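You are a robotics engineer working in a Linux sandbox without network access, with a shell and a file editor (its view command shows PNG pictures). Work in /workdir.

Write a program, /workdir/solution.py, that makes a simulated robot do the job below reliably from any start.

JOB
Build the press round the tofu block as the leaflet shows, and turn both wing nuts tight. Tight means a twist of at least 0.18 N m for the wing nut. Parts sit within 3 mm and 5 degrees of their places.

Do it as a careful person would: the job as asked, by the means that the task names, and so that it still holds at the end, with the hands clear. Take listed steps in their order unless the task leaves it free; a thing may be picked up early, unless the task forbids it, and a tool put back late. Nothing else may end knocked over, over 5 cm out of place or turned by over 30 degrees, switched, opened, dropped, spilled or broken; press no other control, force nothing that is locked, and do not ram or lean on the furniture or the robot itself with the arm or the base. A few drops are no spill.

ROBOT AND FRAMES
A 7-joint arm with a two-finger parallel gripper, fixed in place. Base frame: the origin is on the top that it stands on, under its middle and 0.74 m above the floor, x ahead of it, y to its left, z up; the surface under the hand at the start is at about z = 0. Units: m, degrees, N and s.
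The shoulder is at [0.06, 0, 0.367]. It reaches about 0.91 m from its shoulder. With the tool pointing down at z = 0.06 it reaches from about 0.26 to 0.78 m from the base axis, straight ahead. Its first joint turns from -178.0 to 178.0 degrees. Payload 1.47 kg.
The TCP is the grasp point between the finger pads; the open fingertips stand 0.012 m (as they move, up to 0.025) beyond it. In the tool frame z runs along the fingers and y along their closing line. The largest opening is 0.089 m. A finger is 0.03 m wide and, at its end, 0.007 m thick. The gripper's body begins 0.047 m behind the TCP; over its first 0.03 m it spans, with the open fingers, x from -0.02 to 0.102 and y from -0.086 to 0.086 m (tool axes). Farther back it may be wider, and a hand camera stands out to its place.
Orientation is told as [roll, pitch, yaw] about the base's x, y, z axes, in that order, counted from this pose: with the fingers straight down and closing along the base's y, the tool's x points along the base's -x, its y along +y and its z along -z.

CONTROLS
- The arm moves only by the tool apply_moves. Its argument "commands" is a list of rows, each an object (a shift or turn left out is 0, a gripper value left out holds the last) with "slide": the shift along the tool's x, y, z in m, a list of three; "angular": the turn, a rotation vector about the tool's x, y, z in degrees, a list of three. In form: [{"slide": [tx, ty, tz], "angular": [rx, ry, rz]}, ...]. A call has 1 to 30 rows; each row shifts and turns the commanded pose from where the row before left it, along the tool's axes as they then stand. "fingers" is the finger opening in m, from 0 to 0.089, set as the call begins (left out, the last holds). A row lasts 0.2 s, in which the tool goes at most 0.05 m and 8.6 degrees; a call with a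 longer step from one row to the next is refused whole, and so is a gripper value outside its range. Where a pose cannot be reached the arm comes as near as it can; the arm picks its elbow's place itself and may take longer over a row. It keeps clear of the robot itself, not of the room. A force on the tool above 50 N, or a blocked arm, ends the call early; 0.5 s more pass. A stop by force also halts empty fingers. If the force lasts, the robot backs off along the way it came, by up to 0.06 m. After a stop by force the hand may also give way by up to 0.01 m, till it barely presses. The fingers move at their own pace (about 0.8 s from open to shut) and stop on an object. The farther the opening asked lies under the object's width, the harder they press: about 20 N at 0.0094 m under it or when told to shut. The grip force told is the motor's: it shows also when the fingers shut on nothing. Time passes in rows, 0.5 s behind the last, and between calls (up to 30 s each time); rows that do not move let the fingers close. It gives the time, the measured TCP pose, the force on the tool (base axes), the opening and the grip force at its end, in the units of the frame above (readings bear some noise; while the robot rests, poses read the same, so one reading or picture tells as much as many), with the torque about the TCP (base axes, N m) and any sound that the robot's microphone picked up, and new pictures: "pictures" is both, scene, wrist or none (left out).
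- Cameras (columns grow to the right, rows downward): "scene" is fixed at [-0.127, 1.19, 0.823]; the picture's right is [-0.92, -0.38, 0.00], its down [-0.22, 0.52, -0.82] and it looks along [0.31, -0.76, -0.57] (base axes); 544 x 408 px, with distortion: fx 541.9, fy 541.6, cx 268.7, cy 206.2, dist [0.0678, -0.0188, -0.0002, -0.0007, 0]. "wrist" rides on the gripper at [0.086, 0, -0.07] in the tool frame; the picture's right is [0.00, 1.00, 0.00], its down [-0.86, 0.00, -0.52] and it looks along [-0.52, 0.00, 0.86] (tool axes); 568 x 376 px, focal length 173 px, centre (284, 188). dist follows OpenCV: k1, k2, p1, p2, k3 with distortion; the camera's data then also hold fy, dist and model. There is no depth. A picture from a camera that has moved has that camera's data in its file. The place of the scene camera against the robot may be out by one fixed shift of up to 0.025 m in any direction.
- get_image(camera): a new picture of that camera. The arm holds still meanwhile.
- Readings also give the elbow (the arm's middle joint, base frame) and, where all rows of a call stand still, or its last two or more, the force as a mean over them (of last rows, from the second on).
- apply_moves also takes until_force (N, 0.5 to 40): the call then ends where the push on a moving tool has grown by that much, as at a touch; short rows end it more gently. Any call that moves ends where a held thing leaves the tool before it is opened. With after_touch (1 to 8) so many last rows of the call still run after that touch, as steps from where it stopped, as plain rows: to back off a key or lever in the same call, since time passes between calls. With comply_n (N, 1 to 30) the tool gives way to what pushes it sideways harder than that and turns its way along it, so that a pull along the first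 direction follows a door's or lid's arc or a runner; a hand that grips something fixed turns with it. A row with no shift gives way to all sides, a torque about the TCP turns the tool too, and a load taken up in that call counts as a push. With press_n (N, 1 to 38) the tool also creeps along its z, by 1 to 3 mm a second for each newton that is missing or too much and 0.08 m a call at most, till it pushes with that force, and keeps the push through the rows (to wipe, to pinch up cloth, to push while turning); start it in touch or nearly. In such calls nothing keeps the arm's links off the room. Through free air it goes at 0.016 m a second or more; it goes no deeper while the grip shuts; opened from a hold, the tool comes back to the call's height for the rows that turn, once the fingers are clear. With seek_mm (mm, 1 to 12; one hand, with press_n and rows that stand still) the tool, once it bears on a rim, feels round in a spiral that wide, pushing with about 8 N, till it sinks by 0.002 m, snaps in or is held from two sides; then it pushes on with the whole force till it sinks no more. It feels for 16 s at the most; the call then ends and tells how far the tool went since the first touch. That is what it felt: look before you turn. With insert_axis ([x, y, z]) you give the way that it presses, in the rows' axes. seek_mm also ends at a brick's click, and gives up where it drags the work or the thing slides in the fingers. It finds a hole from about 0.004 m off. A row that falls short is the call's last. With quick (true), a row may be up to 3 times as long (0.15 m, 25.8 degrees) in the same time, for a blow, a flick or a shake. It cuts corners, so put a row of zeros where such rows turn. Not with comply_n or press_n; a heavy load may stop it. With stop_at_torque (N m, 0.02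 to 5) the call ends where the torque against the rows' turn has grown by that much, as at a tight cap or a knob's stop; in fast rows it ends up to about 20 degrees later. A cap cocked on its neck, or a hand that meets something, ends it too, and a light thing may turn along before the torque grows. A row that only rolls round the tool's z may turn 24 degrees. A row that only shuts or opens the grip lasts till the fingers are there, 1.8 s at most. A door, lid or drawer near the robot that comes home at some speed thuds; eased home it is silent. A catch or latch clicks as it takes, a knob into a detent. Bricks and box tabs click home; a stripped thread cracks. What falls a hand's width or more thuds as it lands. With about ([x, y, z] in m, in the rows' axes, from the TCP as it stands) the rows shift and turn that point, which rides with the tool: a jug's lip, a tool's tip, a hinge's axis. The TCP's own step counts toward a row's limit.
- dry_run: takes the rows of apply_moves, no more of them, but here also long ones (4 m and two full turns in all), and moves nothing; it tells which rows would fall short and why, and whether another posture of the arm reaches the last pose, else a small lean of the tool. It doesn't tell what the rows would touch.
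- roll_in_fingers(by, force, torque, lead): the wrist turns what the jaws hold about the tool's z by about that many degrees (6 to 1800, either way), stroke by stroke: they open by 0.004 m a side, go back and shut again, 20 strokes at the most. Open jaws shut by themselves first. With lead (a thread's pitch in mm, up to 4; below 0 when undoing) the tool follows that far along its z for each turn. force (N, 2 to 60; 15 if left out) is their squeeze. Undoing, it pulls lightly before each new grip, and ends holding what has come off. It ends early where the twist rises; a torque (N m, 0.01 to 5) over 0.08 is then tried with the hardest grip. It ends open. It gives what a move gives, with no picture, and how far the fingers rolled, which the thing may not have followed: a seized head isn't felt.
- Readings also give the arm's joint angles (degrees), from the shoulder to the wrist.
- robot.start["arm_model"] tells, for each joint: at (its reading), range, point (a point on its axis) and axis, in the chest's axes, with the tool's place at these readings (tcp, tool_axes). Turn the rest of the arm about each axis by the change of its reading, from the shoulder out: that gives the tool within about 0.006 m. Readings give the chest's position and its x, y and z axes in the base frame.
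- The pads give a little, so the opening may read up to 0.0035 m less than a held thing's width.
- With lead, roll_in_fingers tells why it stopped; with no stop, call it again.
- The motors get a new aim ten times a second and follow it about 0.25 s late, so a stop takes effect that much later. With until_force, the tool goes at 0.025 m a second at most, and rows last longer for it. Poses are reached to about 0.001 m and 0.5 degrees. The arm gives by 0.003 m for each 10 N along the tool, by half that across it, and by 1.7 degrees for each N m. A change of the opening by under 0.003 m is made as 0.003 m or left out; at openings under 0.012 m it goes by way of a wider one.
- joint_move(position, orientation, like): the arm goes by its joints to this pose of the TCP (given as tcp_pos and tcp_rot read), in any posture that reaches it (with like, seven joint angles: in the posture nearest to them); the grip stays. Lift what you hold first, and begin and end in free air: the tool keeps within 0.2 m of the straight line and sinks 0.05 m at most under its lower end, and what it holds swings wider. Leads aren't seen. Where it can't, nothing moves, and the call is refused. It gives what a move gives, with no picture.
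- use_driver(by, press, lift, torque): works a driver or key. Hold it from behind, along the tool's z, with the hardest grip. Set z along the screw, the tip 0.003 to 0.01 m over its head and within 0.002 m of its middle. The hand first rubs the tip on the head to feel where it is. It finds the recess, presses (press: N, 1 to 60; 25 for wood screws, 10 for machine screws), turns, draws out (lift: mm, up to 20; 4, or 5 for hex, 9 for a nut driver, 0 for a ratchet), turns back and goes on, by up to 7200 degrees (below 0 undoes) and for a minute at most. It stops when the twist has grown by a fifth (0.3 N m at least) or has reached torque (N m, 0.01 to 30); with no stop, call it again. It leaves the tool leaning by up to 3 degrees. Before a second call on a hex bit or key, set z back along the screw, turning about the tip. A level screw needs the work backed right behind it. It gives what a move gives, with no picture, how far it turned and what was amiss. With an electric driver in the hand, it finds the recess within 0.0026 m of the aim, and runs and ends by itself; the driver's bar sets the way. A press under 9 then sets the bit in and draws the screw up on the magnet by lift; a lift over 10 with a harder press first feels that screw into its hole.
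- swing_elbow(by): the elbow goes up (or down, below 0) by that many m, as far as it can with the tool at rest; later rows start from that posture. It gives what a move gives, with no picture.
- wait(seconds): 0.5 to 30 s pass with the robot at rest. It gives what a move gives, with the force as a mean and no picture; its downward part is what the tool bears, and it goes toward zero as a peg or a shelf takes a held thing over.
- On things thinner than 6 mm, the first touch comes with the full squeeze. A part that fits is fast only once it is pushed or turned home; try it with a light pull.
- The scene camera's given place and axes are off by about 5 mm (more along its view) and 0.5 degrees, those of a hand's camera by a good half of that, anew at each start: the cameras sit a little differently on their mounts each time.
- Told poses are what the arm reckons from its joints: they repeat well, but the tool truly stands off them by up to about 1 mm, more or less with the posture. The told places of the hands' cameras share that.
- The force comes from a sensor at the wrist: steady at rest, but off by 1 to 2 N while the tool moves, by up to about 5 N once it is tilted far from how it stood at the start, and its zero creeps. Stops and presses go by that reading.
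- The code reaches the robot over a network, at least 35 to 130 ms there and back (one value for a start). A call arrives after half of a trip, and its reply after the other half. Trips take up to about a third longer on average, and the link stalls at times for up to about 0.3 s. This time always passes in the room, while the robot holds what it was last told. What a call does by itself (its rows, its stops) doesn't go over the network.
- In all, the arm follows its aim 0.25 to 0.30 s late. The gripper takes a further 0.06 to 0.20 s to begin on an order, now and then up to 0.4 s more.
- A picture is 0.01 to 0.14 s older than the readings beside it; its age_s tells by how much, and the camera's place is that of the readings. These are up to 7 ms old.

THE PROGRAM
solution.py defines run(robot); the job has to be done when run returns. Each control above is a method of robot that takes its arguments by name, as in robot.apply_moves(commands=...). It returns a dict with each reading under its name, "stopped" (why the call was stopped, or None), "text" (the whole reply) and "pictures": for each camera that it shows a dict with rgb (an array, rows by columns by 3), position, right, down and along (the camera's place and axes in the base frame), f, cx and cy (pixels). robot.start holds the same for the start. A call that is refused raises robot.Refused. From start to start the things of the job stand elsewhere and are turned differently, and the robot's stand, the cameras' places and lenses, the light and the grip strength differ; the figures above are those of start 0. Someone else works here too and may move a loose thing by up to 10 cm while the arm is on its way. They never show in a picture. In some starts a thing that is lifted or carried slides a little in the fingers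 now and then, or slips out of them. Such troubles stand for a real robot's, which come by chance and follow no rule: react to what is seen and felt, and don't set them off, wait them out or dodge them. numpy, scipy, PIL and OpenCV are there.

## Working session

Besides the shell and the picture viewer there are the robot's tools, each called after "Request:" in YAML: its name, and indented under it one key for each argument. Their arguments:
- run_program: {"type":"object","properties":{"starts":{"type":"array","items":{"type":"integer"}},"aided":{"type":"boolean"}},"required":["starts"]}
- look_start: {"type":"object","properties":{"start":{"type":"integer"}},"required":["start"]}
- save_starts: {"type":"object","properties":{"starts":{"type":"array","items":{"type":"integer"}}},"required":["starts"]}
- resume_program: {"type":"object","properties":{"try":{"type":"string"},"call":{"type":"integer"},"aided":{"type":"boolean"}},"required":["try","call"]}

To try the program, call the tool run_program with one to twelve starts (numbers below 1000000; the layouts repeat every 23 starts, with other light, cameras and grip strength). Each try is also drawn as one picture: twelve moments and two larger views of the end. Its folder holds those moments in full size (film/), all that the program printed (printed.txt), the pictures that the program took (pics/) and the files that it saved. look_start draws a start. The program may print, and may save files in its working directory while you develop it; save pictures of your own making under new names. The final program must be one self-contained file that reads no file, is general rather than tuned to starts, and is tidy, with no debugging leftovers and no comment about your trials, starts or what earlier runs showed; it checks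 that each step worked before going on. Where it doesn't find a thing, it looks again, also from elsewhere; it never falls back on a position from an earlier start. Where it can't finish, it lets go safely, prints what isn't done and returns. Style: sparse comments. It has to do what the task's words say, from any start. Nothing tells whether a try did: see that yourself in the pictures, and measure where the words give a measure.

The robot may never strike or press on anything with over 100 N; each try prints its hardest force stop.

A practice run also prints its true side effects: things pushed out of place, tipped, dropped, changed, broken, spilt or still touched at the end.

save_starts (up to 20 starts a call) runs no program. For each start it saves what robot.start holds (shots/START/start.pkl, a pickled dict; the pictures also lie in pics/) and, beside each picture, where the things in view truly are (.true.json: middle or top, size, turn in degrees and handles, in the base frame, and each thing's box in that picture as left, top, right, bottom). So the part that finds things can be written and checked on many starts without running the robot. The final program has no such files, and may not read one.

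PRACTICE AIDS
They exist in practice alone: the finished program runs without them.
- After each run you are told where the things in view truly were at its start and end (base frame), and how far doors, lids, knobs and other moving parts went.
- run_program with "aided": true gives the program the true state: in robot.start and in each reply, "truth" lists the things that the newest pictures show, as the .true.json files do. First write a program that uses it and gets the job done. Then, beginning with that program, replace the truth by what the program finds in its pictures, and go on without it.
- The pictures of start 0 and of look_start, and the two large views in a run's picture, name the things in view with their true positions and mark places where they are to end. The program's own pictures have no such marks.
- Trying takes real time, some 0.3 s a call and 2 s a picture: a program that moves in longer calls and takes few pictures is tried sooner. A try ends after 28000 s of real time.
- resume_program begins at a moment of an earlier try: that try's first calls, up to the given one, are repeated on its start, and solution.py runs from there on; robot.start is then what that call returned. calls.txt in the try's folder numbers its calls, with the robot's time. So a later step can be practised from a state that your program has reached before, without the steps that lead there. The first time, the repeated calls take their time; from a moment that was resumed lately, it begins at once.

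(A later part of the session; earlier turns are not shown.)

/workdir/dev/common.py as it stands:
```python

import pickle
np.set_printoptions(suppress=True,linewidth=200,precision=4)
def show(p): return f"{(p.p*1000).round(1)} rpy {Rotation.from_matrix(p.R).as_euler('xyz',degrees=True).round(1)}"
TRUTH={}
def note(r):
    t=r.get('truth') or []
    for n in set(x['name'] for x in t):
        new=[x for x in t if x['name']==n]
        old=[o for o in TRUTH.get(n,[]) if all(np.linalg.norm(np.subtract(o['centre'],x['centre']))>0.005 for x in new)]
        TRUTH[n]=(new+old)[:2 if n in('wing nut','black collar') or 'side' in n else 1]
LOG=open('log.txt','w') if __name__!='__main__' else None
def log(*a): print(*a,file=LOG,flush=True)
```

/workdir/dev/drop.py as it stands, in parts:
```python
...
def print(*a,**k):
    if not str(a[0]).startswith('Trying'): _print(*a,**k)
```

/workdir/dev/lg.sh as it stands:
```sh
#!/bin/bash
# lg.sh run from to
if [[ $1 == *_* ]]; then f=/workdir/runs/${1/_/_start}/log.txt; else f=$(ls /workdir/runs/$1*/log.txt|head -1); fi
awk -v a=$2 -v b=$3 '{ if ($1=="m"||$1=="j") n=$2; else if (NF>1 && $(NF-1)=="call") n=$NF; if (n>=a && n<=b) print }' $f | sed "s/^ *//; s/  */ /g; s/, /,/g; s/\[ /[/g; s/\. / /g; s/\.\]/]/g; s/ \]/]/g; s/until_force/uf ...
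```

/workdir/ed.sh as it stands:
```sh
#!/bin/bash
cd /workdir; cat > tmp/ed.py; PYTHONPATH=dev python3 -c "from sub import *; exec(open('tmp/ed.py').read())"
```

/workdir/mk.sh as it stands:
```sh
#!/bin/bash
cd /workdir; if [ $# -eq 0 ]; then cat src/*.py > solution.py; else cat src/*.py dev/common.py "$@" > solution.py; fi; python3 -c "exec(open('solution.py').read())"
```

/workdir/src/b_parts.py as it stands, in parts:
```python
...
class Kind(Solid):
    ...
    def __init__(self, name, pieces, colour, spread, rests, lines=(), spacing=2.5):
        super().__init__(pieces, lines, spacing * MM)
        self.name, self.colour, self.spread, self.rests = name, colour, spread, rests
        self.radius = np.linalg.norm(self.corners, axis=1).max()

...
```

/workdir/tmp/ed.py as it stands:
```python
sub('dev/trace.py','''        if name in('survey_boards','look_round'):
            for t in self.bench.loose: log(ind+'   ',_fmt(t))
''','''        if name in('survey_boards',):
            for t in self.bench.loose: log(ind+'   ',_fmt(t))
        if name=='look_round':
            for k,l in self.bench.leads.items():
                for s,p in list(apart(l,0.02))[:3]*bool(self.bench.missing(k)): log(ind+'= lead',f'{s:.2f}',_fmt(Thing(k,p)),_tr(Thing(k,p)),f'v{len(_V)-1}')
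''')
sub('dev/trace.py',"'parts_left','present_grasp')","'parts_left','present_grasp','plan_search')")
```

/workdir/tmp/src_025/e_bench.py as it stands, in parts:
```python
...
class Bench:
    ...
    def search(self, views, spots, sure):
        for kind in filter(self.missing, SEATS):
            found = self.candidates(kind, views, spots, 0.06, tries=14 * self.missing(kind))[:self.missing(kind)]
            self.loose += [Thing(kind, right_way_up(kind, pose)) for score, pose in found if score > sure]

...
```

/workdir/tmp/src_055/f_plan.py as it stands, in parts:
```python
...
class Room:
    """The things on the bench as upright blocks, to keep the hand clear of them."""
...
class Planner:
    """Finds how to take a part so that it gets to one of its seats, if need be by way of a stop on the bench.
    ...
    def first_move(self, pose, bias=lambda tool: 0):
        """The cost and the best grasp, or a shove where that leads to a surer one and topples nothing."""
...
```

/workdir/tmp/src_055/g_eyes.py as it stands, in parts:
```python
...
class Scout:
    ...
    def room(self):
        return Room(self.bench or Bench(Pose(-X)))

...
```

```bash
cd /workdir; ./ed.sh <<'E'
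sub('f_plan','''LAST_RESORT = 100''','''WARY, BOLD = 0.2, 0.04  # the distance to keep from the leaflet and the wall, as a share of the height
LAST_RESORT = 100''')
sub('f_plan','''    def __init__(self, bench, but=None):
        self.bench, self.blocks = bench, []''','''    def __init__(self, bench, but=None, caution=WARY):
        self.bench, self.caution, self.blocks = bench, caution, []''')
sub('f_plan','margins = points[:, 2] / 5','margins = points[:, 2] * self.caution')
sub('f_plan','''    def __init__(self, bench, thing, mishaps=()):
        self.bench, self.thing, self.kind, self.room = bench, thing, thing.kind, Room(bench, thing)''','''    def __init__(self, bench, thing, mishaps=(), caution=WARY):
        self.bench, self.thing, self.kind, self.room = bench, thing, thing.kind, Room(bench, thing, caution)''')
sub('f_plan','''                    best, chosen = cost, shove
        return best, chosen
''','''                    best, chosen = cost, shove
        if best >= LAST_RESORT and self.room.caution == WARY:
            return Planner(self.bench, self.thing, self.mishaps, BOLD).first_move(pose, bias)
        return best, chosen
''')
E
cd dev; sed -i '/^P=Planner/,$d' t54.py; echo 'print(chain(b,th))' >> t54.py; python3 t54.py; cd ..; dev/lg.sh 055_33 44 92 175 | grep "^[mj] \|= rec\|= ins\|= conf" | sed 's/ T \[[^]]*\]//; s/rpy //' | cut -c1-150
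```

```text
3.4 D w56 c1.9 slant 4 (1.4s)
m 44 10 [-16.4 0 45.1] {uf: 6} [229.1 -37.4 80.5] [-0.2,20.2,-56.6] w 66.9 g 0.1 F [-0.6,-1.0,0.1] 
= recognise 0.8821 tofu [235.5 -47.7 27.8] [-0 0 123.3] TRUE d [-0.5 0.3 -0.2] yaw 123.0 tilt 0 v16
m 46 2 [-2.2 -0.1 5.6] {fingers: 0.067} [228.8 -37.7 74.8] [-0.2,20.2,-56.7] w 66.9 g 0.0 F [-0.9,-0.8,-0.1] 
m 47 18 [-12 0 32.9] {uf: 4} [229.2 -38 39.4] [-0.2,20.2,-56.7] w 66.9 g 0.0 F [-0.8,-1.1,0.0] 
m 48 6 [0 0 0] {fingers: 0.0568} [229.2 -38 39.4] [-0.2,20.2,-56.7] w 56.8 g 0.1 F [-0.7,-1.0,0.0] 
m 49 6 [0.3 0 -0.8] {fingers: 0.0537} [229.3 -37.4 40.5] [-0.2,20.1,-56.7] w 53.1 g 1.6 F [-0.2,-2.4,0.5] 
m 50 6 [0.3 0 -0.8] {fingers: 0.0506} [229.4 -38 41.3] [-0.2,20.2,-56.7] w 51.5 g 9.5 F [-0.6,-1.7,0.1] stopped in row 5: the held thing left the tool
m 51 6 [0.3 0 -0.7] {fingers: 0.0475} [229 -37.7 42.2] [-0.2,20.2,-56.7] w 49.9 g 12.6 F [-1.3,-0.7,0.1] stopped in row 5: the held thing left the too
m 52 5 [5.5 -0.1 -15] {uf: 15} [228.6 -37.3 52.7] [-0.2,20.3,-56.7] w 49.3 g 7.5 F [-0.8,-0.8,0.2] stopped in row 4: the held thing left the tool; the
= inspect_grip 0.6111 vs grasp [0.2 0.1 -2.5] [-0.2 0.2 -0] TRUE d [0.1 -0.3 10.3] yaw 123.0 tilt 0 v17
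m 54 6 [12.1 15.8 -80.4] {} [251.3 -41.5 132.2] [-0.2,20.2,-56.6] w 47.7 g 4.3 F [-0.7,-0.8,-1.4] 
j 55 [352 106 133] [-11 8 7 151 -123 -19 54] [6 -0 -7 1 3 -1 -4] w 47.7 g 4.3 
j 56 [361 155 134] [-2 -1 22 161 -84 4 96] [7 4 -17 -5 -18 -10 -16] w 48.0 g 4.1 the held thing left the tool; the commanded pose is now the 
m 57 6 [28.8 2.2 -78.2] {} [362.8 154 218.1] [1.7,20.2,-146.5] w 47.7 g 3.9 F [0.6,-0.5,-1.8] 
j 58 [454 71 144] [-104 -10 120 150 -65 19 38] [5 -2 -5 0 3 -2 -2] w 48.0 g 4.6 
j 59 [333 248 202] [75 -10 -30 150 -23 38 36] [-4 0 4 0 1 -1 -1] w 47.7 g 3.8 
j 60 [373 322 216] [75 -3 -30 148 -23 17 36] [-5 0 5 -0 2 -0 -2] w 47.7 g 4.0 
m 61 6 [-50.1 0.5 136.1] {} [373.4 322.3 71.2] [-0.2,20.4,-150.0] w 47.7 g 3.7 F [0.4,-0.5,-1.8] 
= inspect_grip 0.5859 vs grasp [0.2 0.1 -2.5] [-0.2 0.2 -0] TRUE d [-0.9 -0.6 13.7] yaw 30.0 tilt 4 v18
m 63 12 [-12 0.1 32.7] {uf: 4} [373.4 322.6 44.4] [-0.2,20.3,-149.9] w 48.0 g 4.4 F [0.6,-0.9,-1.0] stopped in row 12 F
m 64 1 [0 0 0] {fingers: 0.067} [372.9 322.2 44.6] [-0.2,20.4,-149.9] w 66.9 g 0.0 F [0.5,-0.4,0.1] 
m 65 4 [12.1 0 -32.8] {} [373.1 321.2 79.9] [-0.2,20.3,-149.9] w 66.9 g 0.1 F [0.3,-0.4,-0.1] 
m 66 8 [44.6 -0.4 -121.1] {} [372.9 321 208.7] [-0.2,20.3,-149.9] w 66.9 g 0.0 F [0.6,-0.5,0.0] 
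j 67 [355 312 206] [35 -2 12 144 -5 28 22] [6 0 -6 0 -1 -0 1] w 66.9 g 0.1 
m 68 5 [-15.6 0 88.2] {fingers: 0.067} [354.8 311.7 116.4] [-0.2,10.1,-150.0] w 66.9 g 0.0 F [0.2,0.1,0.0] 
= recognise 0.573 tofu [363.1 316.9 17.6] [-0 -0 29.8] TRUE d [0.1 -0.1 -0.4] yaw 30.0 tilt 0 v19
m 70 10 [-7.4 -0.5 47.6] {uf: 6} [355.2 312.4 68.4] [-0.2,10.0,-150.1] w 66.9 g 0.1 F [0.3,-0.2,-0.1] 
= recognise 0.581 tofu [363 317.5 17.5] [-0 0 30.3] TRUE d [0 0.5 -0.5] yaw 30.0 tilt 0 v20
m 72 2 [-0.7 -0.5 6] {fingers: 0.067} [355.6 312.9 63.1] [-0.2,10.1,-150.0] w 66.9 g 0.1 F [0.3,-0.3,0.3] 
m 73 17 [-5.9 0.1 33.2] {uf: 4} [355.3 312.9 29.3] [-0.2,10.1,-149.5] w 66.9 g 0.0 F [0.0,-0.2,-0.2] 
m 74 6 [0 0 0] {fingers: 0.0568} [355.3 312.9 29.2] [-0.2,10.1,-149.5] w 56.8 g 0.1 F [0.1,-0.1,0.0] 
m 75 6 [0.1 0 -0.8] {fingers: 0.0537} [355.6 312.9 30] [-0.2,10.1,-149.5] w 54.1 g 0.2 F [-0.1,-0.1,-0.4] 
m 76 6 [0.1 0 -0.8] {fingers: 0.0506} [355.1 312.8 30.6] [-0.2,10.0,-149.5] w 51.2 g 1.6 F [-0.6,-0.6,0.1] stopped in row 5: the held thing left the t
m 77 6 [0.1 0 -0.7] {fingers: 0.0475} [355.2 312.8 31] [-0.1,9.9,-149.5] w 50.4 g 7.8 F [0.0,-0.4,0.0] stopped in row 6: the held thing left the tool;
m 78 5 [2.8 0 -15.8] {uf: 15} [355.6 312.7 44.9] [-0.1,10.0,-149.5] w 51.2 g 9.6 F [0.3,-0.1,0.1] stopped in row 5: the held thing left the tool; the 
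= inspect_grip 0.609 vs grasp [0.3 0.1 -1.9] [-0.1 -0.1 -0.2] TRUE d [-1.5 -1.6 13.4] yaw 31.0 tilt 0 v21
m 80 6 [15 -0.1 -85] {} [355.3 311.9 131.2] [-0.1,10.0,-149.5] w 46.4 g 5.3 F [0.0,-0.1,-1.8] 
j 81 [346 168 131] [28 4 1 149 6 37 -164] [-9 0 9 0 -1 -0 1] w 46.4 g 5.1 
= inspect_grip 0.3298 vs grasp [0.3 0.1 -1.9] [-0.1 -0.1 -0.2] TRUE d [1.6 0.1 13.4] yaw -172.0 tilt 0 v22
m 83 1 [-1.7 -0.2 9.9] {} [346.1 167.4 120.8] [-0.2,10.0,7.9] w 46.4 g 5.1 F [-0.9,0.1,-1.5] 
m 84 10 [-8 0.1 46] {uf: 5} [346.6 166.8 74.5] [-0.2,9.9,7.9] w 46.4 g 5.3 F [-0.4,-0.1,-1.8] 
= inspect_grip 0.4447 vs grasp [0.3 0.1 -1.9] [-0.1 -0.1 -0.2] TRUE d [1.6 0.4 14] yaw -172.0 tilt 0 v23
m 86 1 [0.2 -0.1 0] {} [346.5 166.8 74.7] [-0.2,9.9,7.9] w 46.4 g 4.7 F [-0.6,-0.1,-1.7] 
m 87 13 [-1.8 0 10.2] {uf: 3.5} [346.5 166.9 73.1] [-0.2,9.9,7.9] w 46.4 g 4.9 F [-0.4,0.3,-1.8] stopped in row 4 F
m 88 1 [0 0 0] {fingers: 0.067} [346.6 166.9 73.1] [-0.2,9.9,7.9] w 67.5 g 0.1 F [-0.6,0.2,-0.3] 
m 89 4 [6 0 -34.5] {} [346.4 166.9 108.7] [-0.1,9.8,8.0] w 67.5 g 0.1 F [-0.5,0.3,-0.1] 
m 91 6 [16.9 -0.2 -96.8] {} [346.5 167.2 206.6] [-0.1,9.8,7.9] w 67.5 g 0.0 F [-0.7,0.4,-0.1] 
j 92 [361 125 220] [23 -18 -1 155 -0 44 -78] [-0 -0 0 0 0 0 -0] w 67.5 g 0.0 
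= confirm 0.6857 [-2.2 0.5 46] [-0 0 -179.9] TRUE d [-1.2 1.3 -0.1] yaw -172.0 tilt 0 v25
```

```bash
cd /workdir/dev; cat > t56.py <<'E'
import glob,re,sys
for f in sorted(glob.glob('../runs/*/log.txt')):
    if not sys.argv[1]<=f[8:11]<=sys.argv[2]: continue
    L=open(f).read().split('\n')
    for i,l in enumerate(L):
        if '> take tofu' not in l: continue
        o=[]
        for x in L[i+1:i+12]:
            if x.split()[:1]==['m']: o.append('/'.join(re.search(r' w ([\d.]+) g ([\d.]+)',x).groups())+'!'*('left' in x)); rot=re.findall(r'\[[^\]]*\]',x)[2]
            if '= inspect' in x: o.append((re.findall(r'TRUE d \[.* ([-\d.]+) *\]',x) or [''])[0]); break
        print(f[8:-8].replace('start',''),round(float(rot.split(',')[1])),*o)
E
python3 t56.py 034 060; ls ../runs | sed -n '/^041/,/^049/p' | tr '\n' ' '; cat tofus.py | head -30
```

```text
034_12 10 61.9/0.1 61.9/0.0 59.5/1.2 59.5/0.8 56.9/2.1! 56.9/2.0 55.9/2.1! 53.6/3.6 52.0/5.8 51.2/5.3
034_12 9 61.9/0.0 61.9/0.0 59.2/0.6 59.2/0.6 56.4/1.2! 56.4/1.7 55.2/4.6! 54.0/3.2! 53.6/1.3! 6.3
034_12 -1 63.6/0.2 63.6/0.0 60.0/0.1 60.0/0.5 56.9/1.7! 56.9/1.5 56.9/5.6! 55.2/1.7 54.0/0.7!
034_12 0 62.8/0.0 62.8/0.1 60.0/0.4 60.0/0.0 56.9/2.0! 56.4/1.8 55.2/4.7! 63.6/1.0! 52.4/4.7 52.8/4.5
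034_13 0 63.7/0.1 63.7/0.1 60.8/0.5 60.8/0.0 57.6/2.1 57.6/2.5! 54.7/2.7 54.7/3.0! 52.9/5.2 52.9/5.1
034_16 10 56.9/0.1 56.9/0.0 56.6/1.9! 54.2/1.3 50.7/3.3 50.7/3.0 48.8/4.0 48.8/4.6 48.8/4.5 0.2
034_17 0 63.6/0.0 63.6/0.1 60.8/0.3 60.8/0.4 57.6/1.9! 57.2/1.6 55.6/2.4 55.6/2.6 52.4/5.3 52.4/5.4
034_17 10 56.8/0.1 56.8/0.1 53.6/1.2! 53.6/0.6 51.6/2.7 51.6/2.3 49.2/3.8 49.2/5.0 49.2/4.3 -0.4
034_20 10 62.3/0.0 62.3/0.1 59.7/0.3! 59.7/0.4 56.4/2.3! 56.4/1.6 53.6/2.9 53.6/3.3 51.7/5.1 51.7/5.5
034_22 20 56.9/0.1 56.9/0.1 55.1/0.0! 51.1/0.2 51.1/2.6 51.1/2.5 49.3/4.2 49.3/4.0 49.3/3.5 0.3
035_0 20
035_12 20
035_13 20
036_0 20
036_12 20
036_13 20
038_0 -15 88.8/0.1 88.8/0.0 86.4/1.3 86.4/0.9 84.0/2.5 83.6/2.6 81.6/3.1 81.2/2.3 79.2/3.7 79.2/3.5
038_12 -15 88.8/0.2 88.8/0.0 85.2/1.1 85.2/1.3 82.8/1.8! 82.8/1.2 80.8/2.6 80.8/3.0 78.8/11.0! 77.5/3.7
038_16 10 57.3/0.1 57.3/0.1 55.0/1.3! 52.6/8.3 53.8/7.8! 51.5/3.0 51.1/2.1 -0.3
038_3 20 56.9/0.0 56.9/0.7 53.6/1.6 53.6/1.5 51.5/2.6 51.5/2.8 49.0/5.6 49.0/5.0 48.2/5.4 -0.7
038_5 10 56.8/0.1 56.8/0.0 53.6/0.7 53.6/1.8 51.7/2.5 51.7/2.3 49.2/4.4 49.2/4.7 49.2/4.2 -0.5
038_8 -5 88.4/0.1 88.4/0.1 85.8/1.1 85.8/0.9 82.9/1.4! 82.9/1.3 80.7/5.2! 79.9/3.1 79.9/2.6 -0.4
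040_10 20 56.8/0.1 56.8/0.1 54.1/0.8! 54.1/1.1 51.3/2.7 51.3/2.4 49.0/4.7 49.0/5.2 49.0/4.9 0.1
040_11 10 56.8/0.6 56.8/0.2 53.1/1.1 53.1/2.0 50.5/3.4 50.5/3.4 48.4/5.3 48.4/5.6 48.4/4.7 -0.
040_14 20 56.7/0.1 56.7/0.1 53.1/1.3 53.1/1.1 52.1/3.9! 51.2/2.9 50.4/8.3! 50.0/5.5! 50.4/6.5! 12.2
040_14 20 56.7/0.1 56.7/0.0 54.4/0.6 54.4/0.8 49.6/2.7 49.6/3.1 48.3/4.4 48.1/4.0 48.1/3.4 -0.7
040_15 -15 88.6/0.1 88.6/0.0 85.8/0.8 86.1/0.6 83.6/1.3 83.6/1.7 80.5/3.1 80.5/2.5 78.0/3.8 78.0/3.8
040_6 10 56.5/0.1 56.5/0.1 53.2/1.7 53.2/1.4 54.0/5.4! 55.3/1.9! 57.3/1.3! 16.
040_7 10 56.8/0.1 56.8/0.1 53.2/1.5 53.2/1.1 50.8/5.9! 50.0/3.0 50.0/3.9 -1.1
042_11 11 57.1/0.0 57.1/0.0 53.6/0.5 53.6/1.1 50.8/2.7 50.8/2.8 50.8/9.3! 48.7/4.8 48.4/4.4 
043_11 11 57.1/0.0 57.1/0.1 53.6/0.6 53.6/1.2 50.8/3.1 50.8/3.1 49.9/9.6! 50.8/9.2! 48.4/3.7 
044_11 11 57.1/0.0 57.1/0.0 53.6/0.5 53.6/1.1 50.8/2.9 50.8/3.0 50.8/2.5 
048_16 20 56.9/0.0 56.9/0.0 55.0/2.0! 54.2/1.0 50.7/3.2 50.7/3.1 50.7/2.3 0.2
048_5 10 56.8/0.1 56.8/0.1 54.0/1.7! 53.6/0.3 51.7/1.9 51.7/2.3 51.7/2.1 0.1
052_10 20 56.8/0.0 54.1/1.2! 50.7/2.2 49.0/4.8 49.0/5.0 0.3
052_14 10 56.7/0.0 53.1/1.6 52.1/2.4! 48.3/5.5 48.3/5.3 0.1
052_3 20 56.9/0.7 53.6/1.3! 51.5/2.0 49.3/4.6 49.0/4.4 0.3
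052_5 10 56.8/0.0 54.0/0.7! 51.7/2.3 49.2/4.5 49.2/4.0 -0.1
052_6 10 56.8/0.1 53.2/1.4 53.5/6.6! 48.8/5.0 48.8/4.8 0.5
052_9 20 56.9/0.0 53.8/0.8! 51.5/2.2! 48.4/4.8 48.4/4.8 -0.
055_15 -20 86.1/0.4 82.3/1.4 80.5/2.8 77.7/3.9 77.7/2.8 -0.7
055_18 -15 85.9/1.7 82.5/1.2 80.6/1.8 77.5/4.2 77.5/3.0 -0.1
055_19 20 56.9/0.0 54.0/1.3 51.6/2.0 49.2/4.0 49.2/4.4 -0.5
055_21 20 56.4/0.1 54.1/1.0 51.2/2.2 49.1/4.3 49.1/3.5 -0.7
055_26 20 56.7/0.0 54.0/0.9! 52.8/1.6! 48.3/5.0 48.3/4.9 -0.4
055_33 20 56.8/0.1 53.1/1.6 51.5/9.5! 49.9/12.6! 49.3/7.5! 10.3
055_33 10 56.8/0.1 54.1/0.2 51.2/1.6! 50.4/7.8! 51.2/9.6! 13.4
041_start11 042_start11 043_start11 044_start11 045_start11 046_start11 047_start3 048_start10 048_start16 048_start5 050_start7 051_start11 052_start10 052_start14 052_start3 052_start5 052_start6 052_start9 053_start10 054_start10 055_start15 055_start18 055_start19 055_start21 055_start26 055_start33 import glob,re,sys
for f in sorted(glob.glob('/workdir/runs/*/log.txt')):
    if f[14:17]<sys.argv[1]: continue
    on=0; out=[]
    for l in open(f):
        if '> take tofu' in l: on=1; out=[]; rot=None; n=0
        elif on and l.split()[0] in 'mj':
            w,g=re.search(r' w ([\d.-]+) g ([\d.-]+)',l).groups(); c=re.search(r"'fingers': ([\d.]+)",l)
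            if rot is None: rot=[round(float(x)) for x in re.search(r'\] \[([^\]]*)\] w',l)[1].split(',')]
            z=' [0. 0. 0.]' in l
            if z and not c and n==0: out.append(f'{float(w):.0f}:{g}'+'!'*('left' in l))
            if not z:
                n+=1
                if n<=5: out.append('|'*(n==1)+f'{float(w):.0f}:{g}'+'!'*('left' in l))
            if c and n: print(f[14:-8].replace('start',''),rot[:2],*out,n); on=0
```

```bash
cd /workdir && ./mk.sh && wc -l solution.py && python3 -c "import ast;ast.parse(open('solution.py').read())" && grep -n "truth\|open(" solution.py | head; ls; ls src dev
```

```text
1988 solution.py
dev
ed.sh
mk.sh
pics
runs
shots
solution.py
src
start0
tmp
dev:
ba.py
cal.pkl
cal1.npy
common.py
drop.py
e1.py
e2.py
e3.py
e31.py
e32.py
e33.py
e34.py
e35.py
e36.py
e4.py
e5.py
e6.py
e7.py
e8.py
e9.py
grips.py
k1.py
k2.py
k3.py
k4.py
leaf.py
lg.sh
lib0.py
lib1.py
m1.py
m2.py
moved.py
nuts.pkl
par.sh
rec.py
rep.py
rs.py
rv.py
slips.py
sm.sh
st.py
sub.py
t1.py
t10.py
t11.py
t12.py
t13.py
t14.py
t15.py
t16.py
t17.py
t18.py
t19.py
t2.py
t20.py
t21.py
t22.py
t23.py
t24.py
t25.py
t26.py
t27.py
t28.py
t29.py
t3.py
t30.py
t31.py
t32.py
t33.py
t34.py
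t35.py
t36.py
t37.py
t38.py
t39.py
t4.py
t40.py
t41.py
t42.py
t43.py
t44.py
t45.py
t46.py
t47.py
t48.py
t49.py
t5.py
t50.py
t51.py
t52.py
t53.py
t54.py
t55.py
t56.py
t6.py
t7.py
t8.py
t9.py
tofu_only.py
tofus.py
trace.py
u.py
v.py
x0.py

src:
a_geom.py
b_parts.py
c_fit.py
c_gind.py
d_arm.py
e_bench.py
f_plan.py
g_eyes.py
h_build.py
```

```bash
cd /workdir && cat src/h_build.py
```

```text
# ---------------------------------------------------------------- building

ENTRY = {TOFU: 8, LONG_SIDE: 8, SHORT_SIDE: 54, LID: 18, BAR: 36, COLLAR: 20, NUT: 8}  # mm over the seat
HOME = {LONG_SIDE: 3.5, SHORT_SIDE: 13}
GRIP_STEP = 3.1 * MM
THREAD_PITCH = 1.25 * MM
THREAD_START, WING_GRIP, CLEAR_OF_WINGS = 149.7 * MM, 4.2 * MM, 54 * MM
TIGHT = 0.3  # N m, with a margin over the 0.18 asked for


class Builder(Scout):
    def __init__(self, robot):
        super().__init__(robot)
        self.held = self.grasp = self.in_hand = None
        self.target, self.mishaps, self.as_planned = self.arm.pose, [], True

    def room(self):
        return Room(self.bench, self.held) if self.held else super().room()

    def outline(self):
        load = [self.in_hand(self.held.kind.surface[::5])] if self.held else []
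        return np.vstack([super().outline(), *load])

    def rise(self, level=HIGH):
        super().rise(level)
        if self.held:
            self.check_grip()

    def planner(self, thing):
        return Planner(self.bench, thing, self.mishaps)

    def approach(self, thing, planner):
        """Brings the fingers over a part, looking at it from two heights. Returns the grasp."""
        arm, views, looks, last = self.arm, [], 0, None

        def bias(tool):
            return last.angle(tool) / 20 + last.distance(tool) / 0.03 if last else 0

        while len(views) < 7:
            if len(views) < 4:
                grasp = planner.first_move(thing.pose, bias)[1]
            if grasp is None:
                raise Lost(f"the {thing.kind.name} can't be gripped where it lies")
            tool = self.target = thing.pose @ grasp.tool
            if looks and (tool.angle(last) > 16 or tool.distance(last) > 0.012):
                looks = 0
            if looks == 2:
                return grasp
            tips = tool(finger_skin(round(grasp.opening / MM)))[:, 2].min()
            level_with_top, last = tool.shifted(way_out(tool) * (thing.top - tips)), tool
            if looks:
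                arm.move(level_with_top.shifted(0.012 * Z), 5 * MM, until_force=6)
            else:
                self.travel(self.aloft(level_with_top), level_with_top, tool)
                arm.move(level_with_top.shifted(0.06 * Z), 0.02, fingers=grasp.opening)
            views, looks = views + [self.look()], looks + 1
            self.recognise(thing, views[-3:])
        raise Lost(f"the {thing.kind.name} can't be made out")

    def reach_for(self, thing, grasp):
        """Lowers the fingers to a part. Where they are to end at the floor, they feel for it."""
        arm, tool = self.arm, thing.pose @ grasp.tool
        height = (arm.aim.p - tool.p) @ way_out(tool)
        arm.move(tool.shifted(way_out(tool) * (height - 6 * MM)), 5 * MM, fingers=grasp.opening)
        tips = tool(finger_skin(round(grasp.width / MM)))
        spare = (tips[:, 2] - self.bench.floor(tips, -2 * MM)).min()
        if spare > 2 * MM:
            arm.line(tool, 2 * MM, until_force=4)
        elif arm.line(tool.shifted(MM * Z), 2 * MM, until_force=4):
            arm.shift(-7 * MM * Z, 0.7 * MM, until_force=3)
            arm.shift(Z * (fingertip(grasp.width) - fingertip(grasp.opening) + max(spare, 0) - 0.5 * MM))
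        if arm.pose.distance(tool) > 3 * MM:
            raise Failed(f"the fingers didn't get down to the {thing.kind.name}")

    def push(self, thing, shove):
        arm, start = self.arm, thing.pose @ shove.tool
        if shove.drag:
            if arm.line(start.shifted(4 * MM * Z), 2 * MM, until_force=3, fingers=0):
                arm.shift(-0.012 * Z, 0.7 * MM, until_force=3)
            arm.shift(shove.stroke, 4 * MM, press_n=4)
            arm.aim = arm.pose
        else:
            self.reach_for(thing, shove)
            arm.shift(shove.stroke, 3 * MM, until_force=5)
            arm.shift(-8 * MM * unit(shove.stroke), 3 * MM, until_force=5)
        thing.pose = thing.pose.shifted(arm.pose.p - start.p)
        self.mishaps.append(start)
        self.recover(thing)

    def take(self, thing, grasp):
        arm, kind = self.arm, thing.kind
        if kind is TOFU:
            self.squeeze_gently(grasp.width)
        else:
            arm.grip(grasp.width - 0.014)
        if arm.opening > grasp.width + 5 * MM:
            arm.grip(grasp.opening)
            raise Failed(f"the fingers didn't shut on the {kind.name}")
        if arm.opening < 2 * MM:
            raise Lost(f"the fingers shut on no {kind.name}")
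        self.held, self.in_hand = thing, arm.pose.inv() @ thing.pose
        self.grasp, self.as_planned = grasp, kind is TOFU or arm.opening > grasp.width - 5 * MM
        if not arm.shift(0.016 * Z, 4 * MM, until_force=15) and arm.force[2] < -10:
            self.release()
            raise Failed(f"the {kind.name} doesn't come up")
        self.inspect_grip(self.look())

    def squeeze_gently(self, width):
        """Shuts in small steps. The hand rises as the fingertips advance, so that they don't press the block down."""
        arm, openings = self.arm, min(width + 1.8 * MM, WIDE_OPEN - GRIP_STEP) - GRIP_STEP * np.arange(4)
        for opening, lift in zip(openings, [0, *(np.diff(fingertip(openings)) + 0.3 * MM)]):
            arm.follow([arm.aim.shifted(lift * Z)] * 6, fingers=opening)

    def holding(self):
        return bool(self.held) and self.arm.squeeze > 1 and self.arm.opening > 2 * MM

    def check_grip(self):
        if not self.holding():
            raise Lost(f"the {self.held.kind.name} isn't in the fingers")

    def inspect_grip(self, view):
        """Finds how the held part sits between the pads."""
        thing, tool = self.held, self.arm.pose
        self.check_grip()
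        thing.pose = tool @ self.in_hand
        pose, score = fit_in_hand(*thing, view)
        if score > SURE and thing.kind is not TOFU:
            thing.pose, self.in_hand = pose, tool.inv() @ pose
        return score

    def present_grasp(self):
        width, direct = self.arm.opening, self.grasp.direct and self.as_planned
        return Grasp(self.in_hand.inv(), width / MM, (self.grasp.opening - width) / MM, 0, direct)

    def release(self):
        self.held.pose, self.held = self.arm.pose @ self.in_hand, None
        self.arm.grip(self.grasp.opening)

    def withdraw(self):
        self.arm.shift(0.035 * way_out(self.arm.aim), 0.01)

    def let_go(self):
        self.release()
        self.withdraw()

    def put_down(self):
        """Leaves the held part on the bench, so that it can be taken in a better way."""
        arm, thing = self.arm, self.held
        put, rest = self.planner(thing).stop(self.present_grasp(), arm.pose @ self.in_hand)
        tool = self.target = put @ self.in_hand.inv()
        self.travel(tool.shifted(0.04 * Z), tool, level=LOW)
        self.inspect_grip(self.look())
        if thing.kind not in RIGHTS_ITSELF:
            arm.move((put @ self.in_hand.inv()).shifted(0.025 * Z))
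        self.lower()
        self.let_go()
        thing.pose = rest

    def lower(self):
        pose = self.arm.pose @ self.in_hand
        drop = pose(self.held.kind.corners)[:, 2].min() - self.bench.floor(pose.p)
        if self.arm.shift((4 * MM - drop) * Z, 3 * MM, until_force=4):
            self.arm.shift(-9 * MM * Z, 0.7 * MM, until_force=2.5)

    def aim_at(self, seat, height):
        """The tool's pose that holds the part at a height over its seat."""
        return (self.bench.base.pose @ seat).shifted(height * Z) @ self.in_hand.inv()

    def carry(self, seat):
        kind = self.held.kind
        home = self.target = self.aim_at(seat, 0)
        above = self.aloft(self.aim_at(seat, ENTRY[kind] * MM + 0.03), LOW)
        self.travel(above, *(half_turn(home) if kind is NUT else [home]), inertia=1.5 if kind is TOFU else 0.1,
                    level=LOW)

    def come_close(self, seat):
        if self.arm.aim.angle(self.aim_at(seat, 0)) > 25:
            self.travel(self.aloft(self.aim_at(seat, 0)), self.aim_at(seat, 0))
        self.arm.move(self.aim_at(seat, 0).at_height(self.arm.aim.p[2] - 0.01), 0.02)
        self.arm.move(self.aim_at(seat, (ENTRY[self.held.kind] + 7) * MM), 5 * MM, until_force=5)

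    def line_up(self, seat, least=0.58):
        """Brings the held part to just over the place where it meets the press, looking at both on the way."""
        for step in self.carry, self.come_close:
            step(seat)
            view = self.look()
            self.inspect_grip(view)
            if self.track_base(view, [self.held]) < least:
                self.search_base()
                return self.line_up(seat, 0)

    def height_over(self, seat):
        return self.arm.pose.p[2] - self.aim_at(seat, 0).p[2]

    def touch_down(self, seat):
        """Lowers the held part toward its seat till it bears on something."""
        for level, stride in (ENTRY[self.held.kind] - 3, 0.8), (3, 1.5), (-8, 0.8):
            drop = self.height_over(seat) - level * MM
            if drop > 0 and not self.arm.shift(-drop * Z, stride * MM, until_force=3.5):
                break

    def insert(self, seat):
        """Lowers the held part into its seat, feeling round for the way in where it meets a rim."""
        arm, kind = self.arm, self.held.kind
        arm.move(self.aim_at(seat, max(self.height_over(seat), (ENTRY[kind] + 3) * MM)), 2 * MM)
        for _ in range(5):
            self.touch_down(seat)
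            if kind in (TOFU, NUT) or self.height_over(seat) < HOME.get(kind, 8) * MM:
                return
            arm.press_down(6, seek_mm=4)
            if self.height_over(seat) < HOME.get(kind, 8) * MM:
                return
        raise Failed(f"the {kind.name} didn't go in")

    def confirm(self, thing, seat):
        """Checks from the pictures that a part sits in its place."""
        bench, views = self.bench, []
        for side in None, 70, -70:
            views.append(self.look_at(thing.pose.p, side, 0.22) if side else self.look())
            if side:
                self.track_base(views[-1], [thing])
            score, pose = bench.fit_in_seat(thing.kind, seat, views, thing)
            if score > 0.4 and bench.seats_under(Thing(thing.kind, pose)) and pose.p[2] < seat.p[2] + 3.2 * MM:
                thing.pose = pose
                bench.loose.remove(thing)
                bench.seated.append(thing)
                return score
        raise Failed(f"the {thing.kind.name} doesn't sit right")

    def start_thread(self):
        """Gives the held nut a quarter turn and pulls on it, at spots all round, till the thread has taken it."""
        arm, nut, above = self.arm, self.held, self.arm.aim.shifted(3 * MM * Z)
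        for offset in circle(0, 1.7, 0, 6):
            arm.follow(helix(arm.aim, (arm.pose @ self.in_hand).p, 90, 10), press_n=3)
            arm.aim = arm.pose
            came_up = any(arm.shift(3 * MM * Z, 0.3 * MM, until_force=2.5) for _ in ("unload", "pull"))
            self.check_grip()
            if not came_up:
                self.release()
                nut.pose = nut.pose.at_height(THREAD_START)
                return
            arm.move(above.shifted(offset))
            arm.shift(-7 * MM * Z, 0.8 * MM, until_force=3.5)
        raise Failed("the wing nut didn't take the thread")

    def screw_down(self, nut, side):
        """Turns a started nut down its stud by the flats of its wings till it is tight.

        Each half turn begins with the camera toward the heading side."""
        arm, done = self.arm, (side - heading(nut.pose.x) + 20) % 180 - 20
        start = pointing_down(nut.pose.p + (WING_GRIP + fingertip(0)) * Z, side - done)
        for _ in range(20):
            arm.follow(helix(arm.aim, start.p, -((heading(start.x) - heading(arm.aim.x) + 170) % 360 - 170), 20, 0))
            arm.move(start, 0.01)
            arm.grip(0)
            if arm.opening < MM:
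                raise Lost("the wing nut isn't on its stud")
            if arm.opening > 8 * MM:
                start = start.shifted(1.5 * MM * Z)
            elif not arm.follow(helix(start, start.p, 180 - done, 4), stop_at_torque=0.08) and self.tighten():
                nut.pose = Pose(nut.pose.p, turn(Z, heading(arm.pose.x)))
                return arm.grip(CLEAR_OF_WINGS)
            else:
                done = (side - heading(arm.aim.x) + 20) % 180 - 20
                start = pointing_down(arm.aim.p, side - done)
            drag = arm.force
            arm.grip(CLEAR_OF_WINGS)
            start = start.shifted((drag - arm.force) * [1, 1, 0] * 0.07 * MM)
        raise Failed("the wing nut doesn't come tight")

    def tighten(self):
        arm = self.arm
        for _ in range(22):
            arm.follow([arm.aim @ Pose(R=turn(Z, 2))])
            twist = arm.torque[2]
            arm.rest(1)
            if min(twist, arm.torque[2]) > TIGHT:
                return True
        return False

    def recover(self, thing):
        """Frees the hand after a mishap, and plans where to look for the part."""
        if self.holding():
            return self.put_down()
        last_seen = thing.pose.p
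        if self.held:
            self.release()
            slipped = thing.pose.p
            self.trail[:0] = slipped + 0.04 * unit(last_seen - slipped), (slipped + last_seen) / 2, last_seen
            self.plan_search()
        else:
            self.agenda.insert(0, (last_seen, *SEARCHES[0]))
        if thing in self.bench.loose:
            self.bench.loose.remove(thing)
        self.rise()
        self.arm.grip(WIDE_OPEN)

    def awkwardness(self, thing):
        cost, off_base = self.planner(thing).first_move(thing.pose)[0], self.bench.floor(thing.pose.p) < 0.02
        return cost >= LAST_RESORT, off_base, cost + 5 * thing.pose.distance(self.bench.base.pose)

    def finish(self, thing, seat, side):
        if thing.kind is NUT:
            self.screw_down(thing, side)
        self.withdraw()
        self.confirm(thing, seat)

    def attempt(self, thing):
        """Takes a part to its seat, or else to a place where it can be taken in a better way."""
        planner = self.planner(thing)
        if self.bench.seats_under(thing):
            grasp = upright_grasps(thing.kind)[0]
            seat = planner.best_seat(grasp)[1]
            home = self.target = self.bench.base.pose @ seat @ grasp.tool
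            self.travel(self.aloft(home), *half_turn(home) * (thing.kind is NUT))
            self.arm.grip(CLEAR_OF_WINGS)
            return self.finish(thing, seat, heading(home.x))
        grasp = self.approach(thing, planner)
        if isinstance(grasp, Shove):
            return self.push(thing, grasp)
        self.reach_for(thing, grasp)
        self.take(thing, grasp)
        grasp = self.present_grasp()
        cost, seat = planner.best_seat(grasp) if grasp.direct else (np.inf, None)
        if cost == np.inf:
            return self.put_down()
        self.line_up(seat)
        self.insert(seat)
        side = heading(self.arm.aim.x)
        if thing.kind is NUT:
            self.start_thread()
        else:
            self.release()
        self.finish(thing, seat, side)

    def mount_part(self, kind):
        thing, self.trail = None, self.trail if any(map(self.bench.missing, SEATS)) else []
        self.plan_search()
        for _ in range(25):
            parts = self.find(kind)
            thing = thing if thing in parts else min(parts, key=self.awkwardness)
            for step in self.attempt, self.recover, self.recover:
                try:
                    step(thing)
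                    break
                except Failed as trouble:
                    print(f"Trying again: {trouble}.")
                    self.mishaps += [self.target] * (step == self.attempt)
                    self.bench.phantoms += [Thing(*thing)] * (isinstance(trouble, Lost) and not self.held)
            if thing in self.bench.seated:
                return
            if self.held:
                break
        raise Failed(f"the {kind.name} couldn't be fitted")


def helix(tool, axis, angle, step, pitch=THREAD_PITCH):
    """The way of a tool that turns a right-handed nut down an upright axis."""
    angles = np.linspace(0, angle, int(abs(angle) / step) + 2)[1:]
    return [tool.turned(turn(-Z, a), axis).shifted(-pitch * a / 360 * Z) for a in angles]


def half_turn(tool):
    return [tool @ Pose(R=turn(Z, angle)) for angle in (0, 90, 180)]


def run(robot):
    builder = Builder(robot)
    try:
        builder.survey()
        while builder.bench.parts_left():
            builder.mount_part(builder.bench.parts_left()[0])
        print("The press is built and both wing nuts are tight.")
    except Failed as trouble:
        left = builder.bench.parts_left() if builder.bench else SEATS
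        print(f"Stopped: {trouble}. Not done: {', '.join(kind.name for kind in left)}.")
        if builder.holding():
            builder.lower()
            builder.let_go()
    with contextlib.suppress(Failed):
        builder.rise()
```

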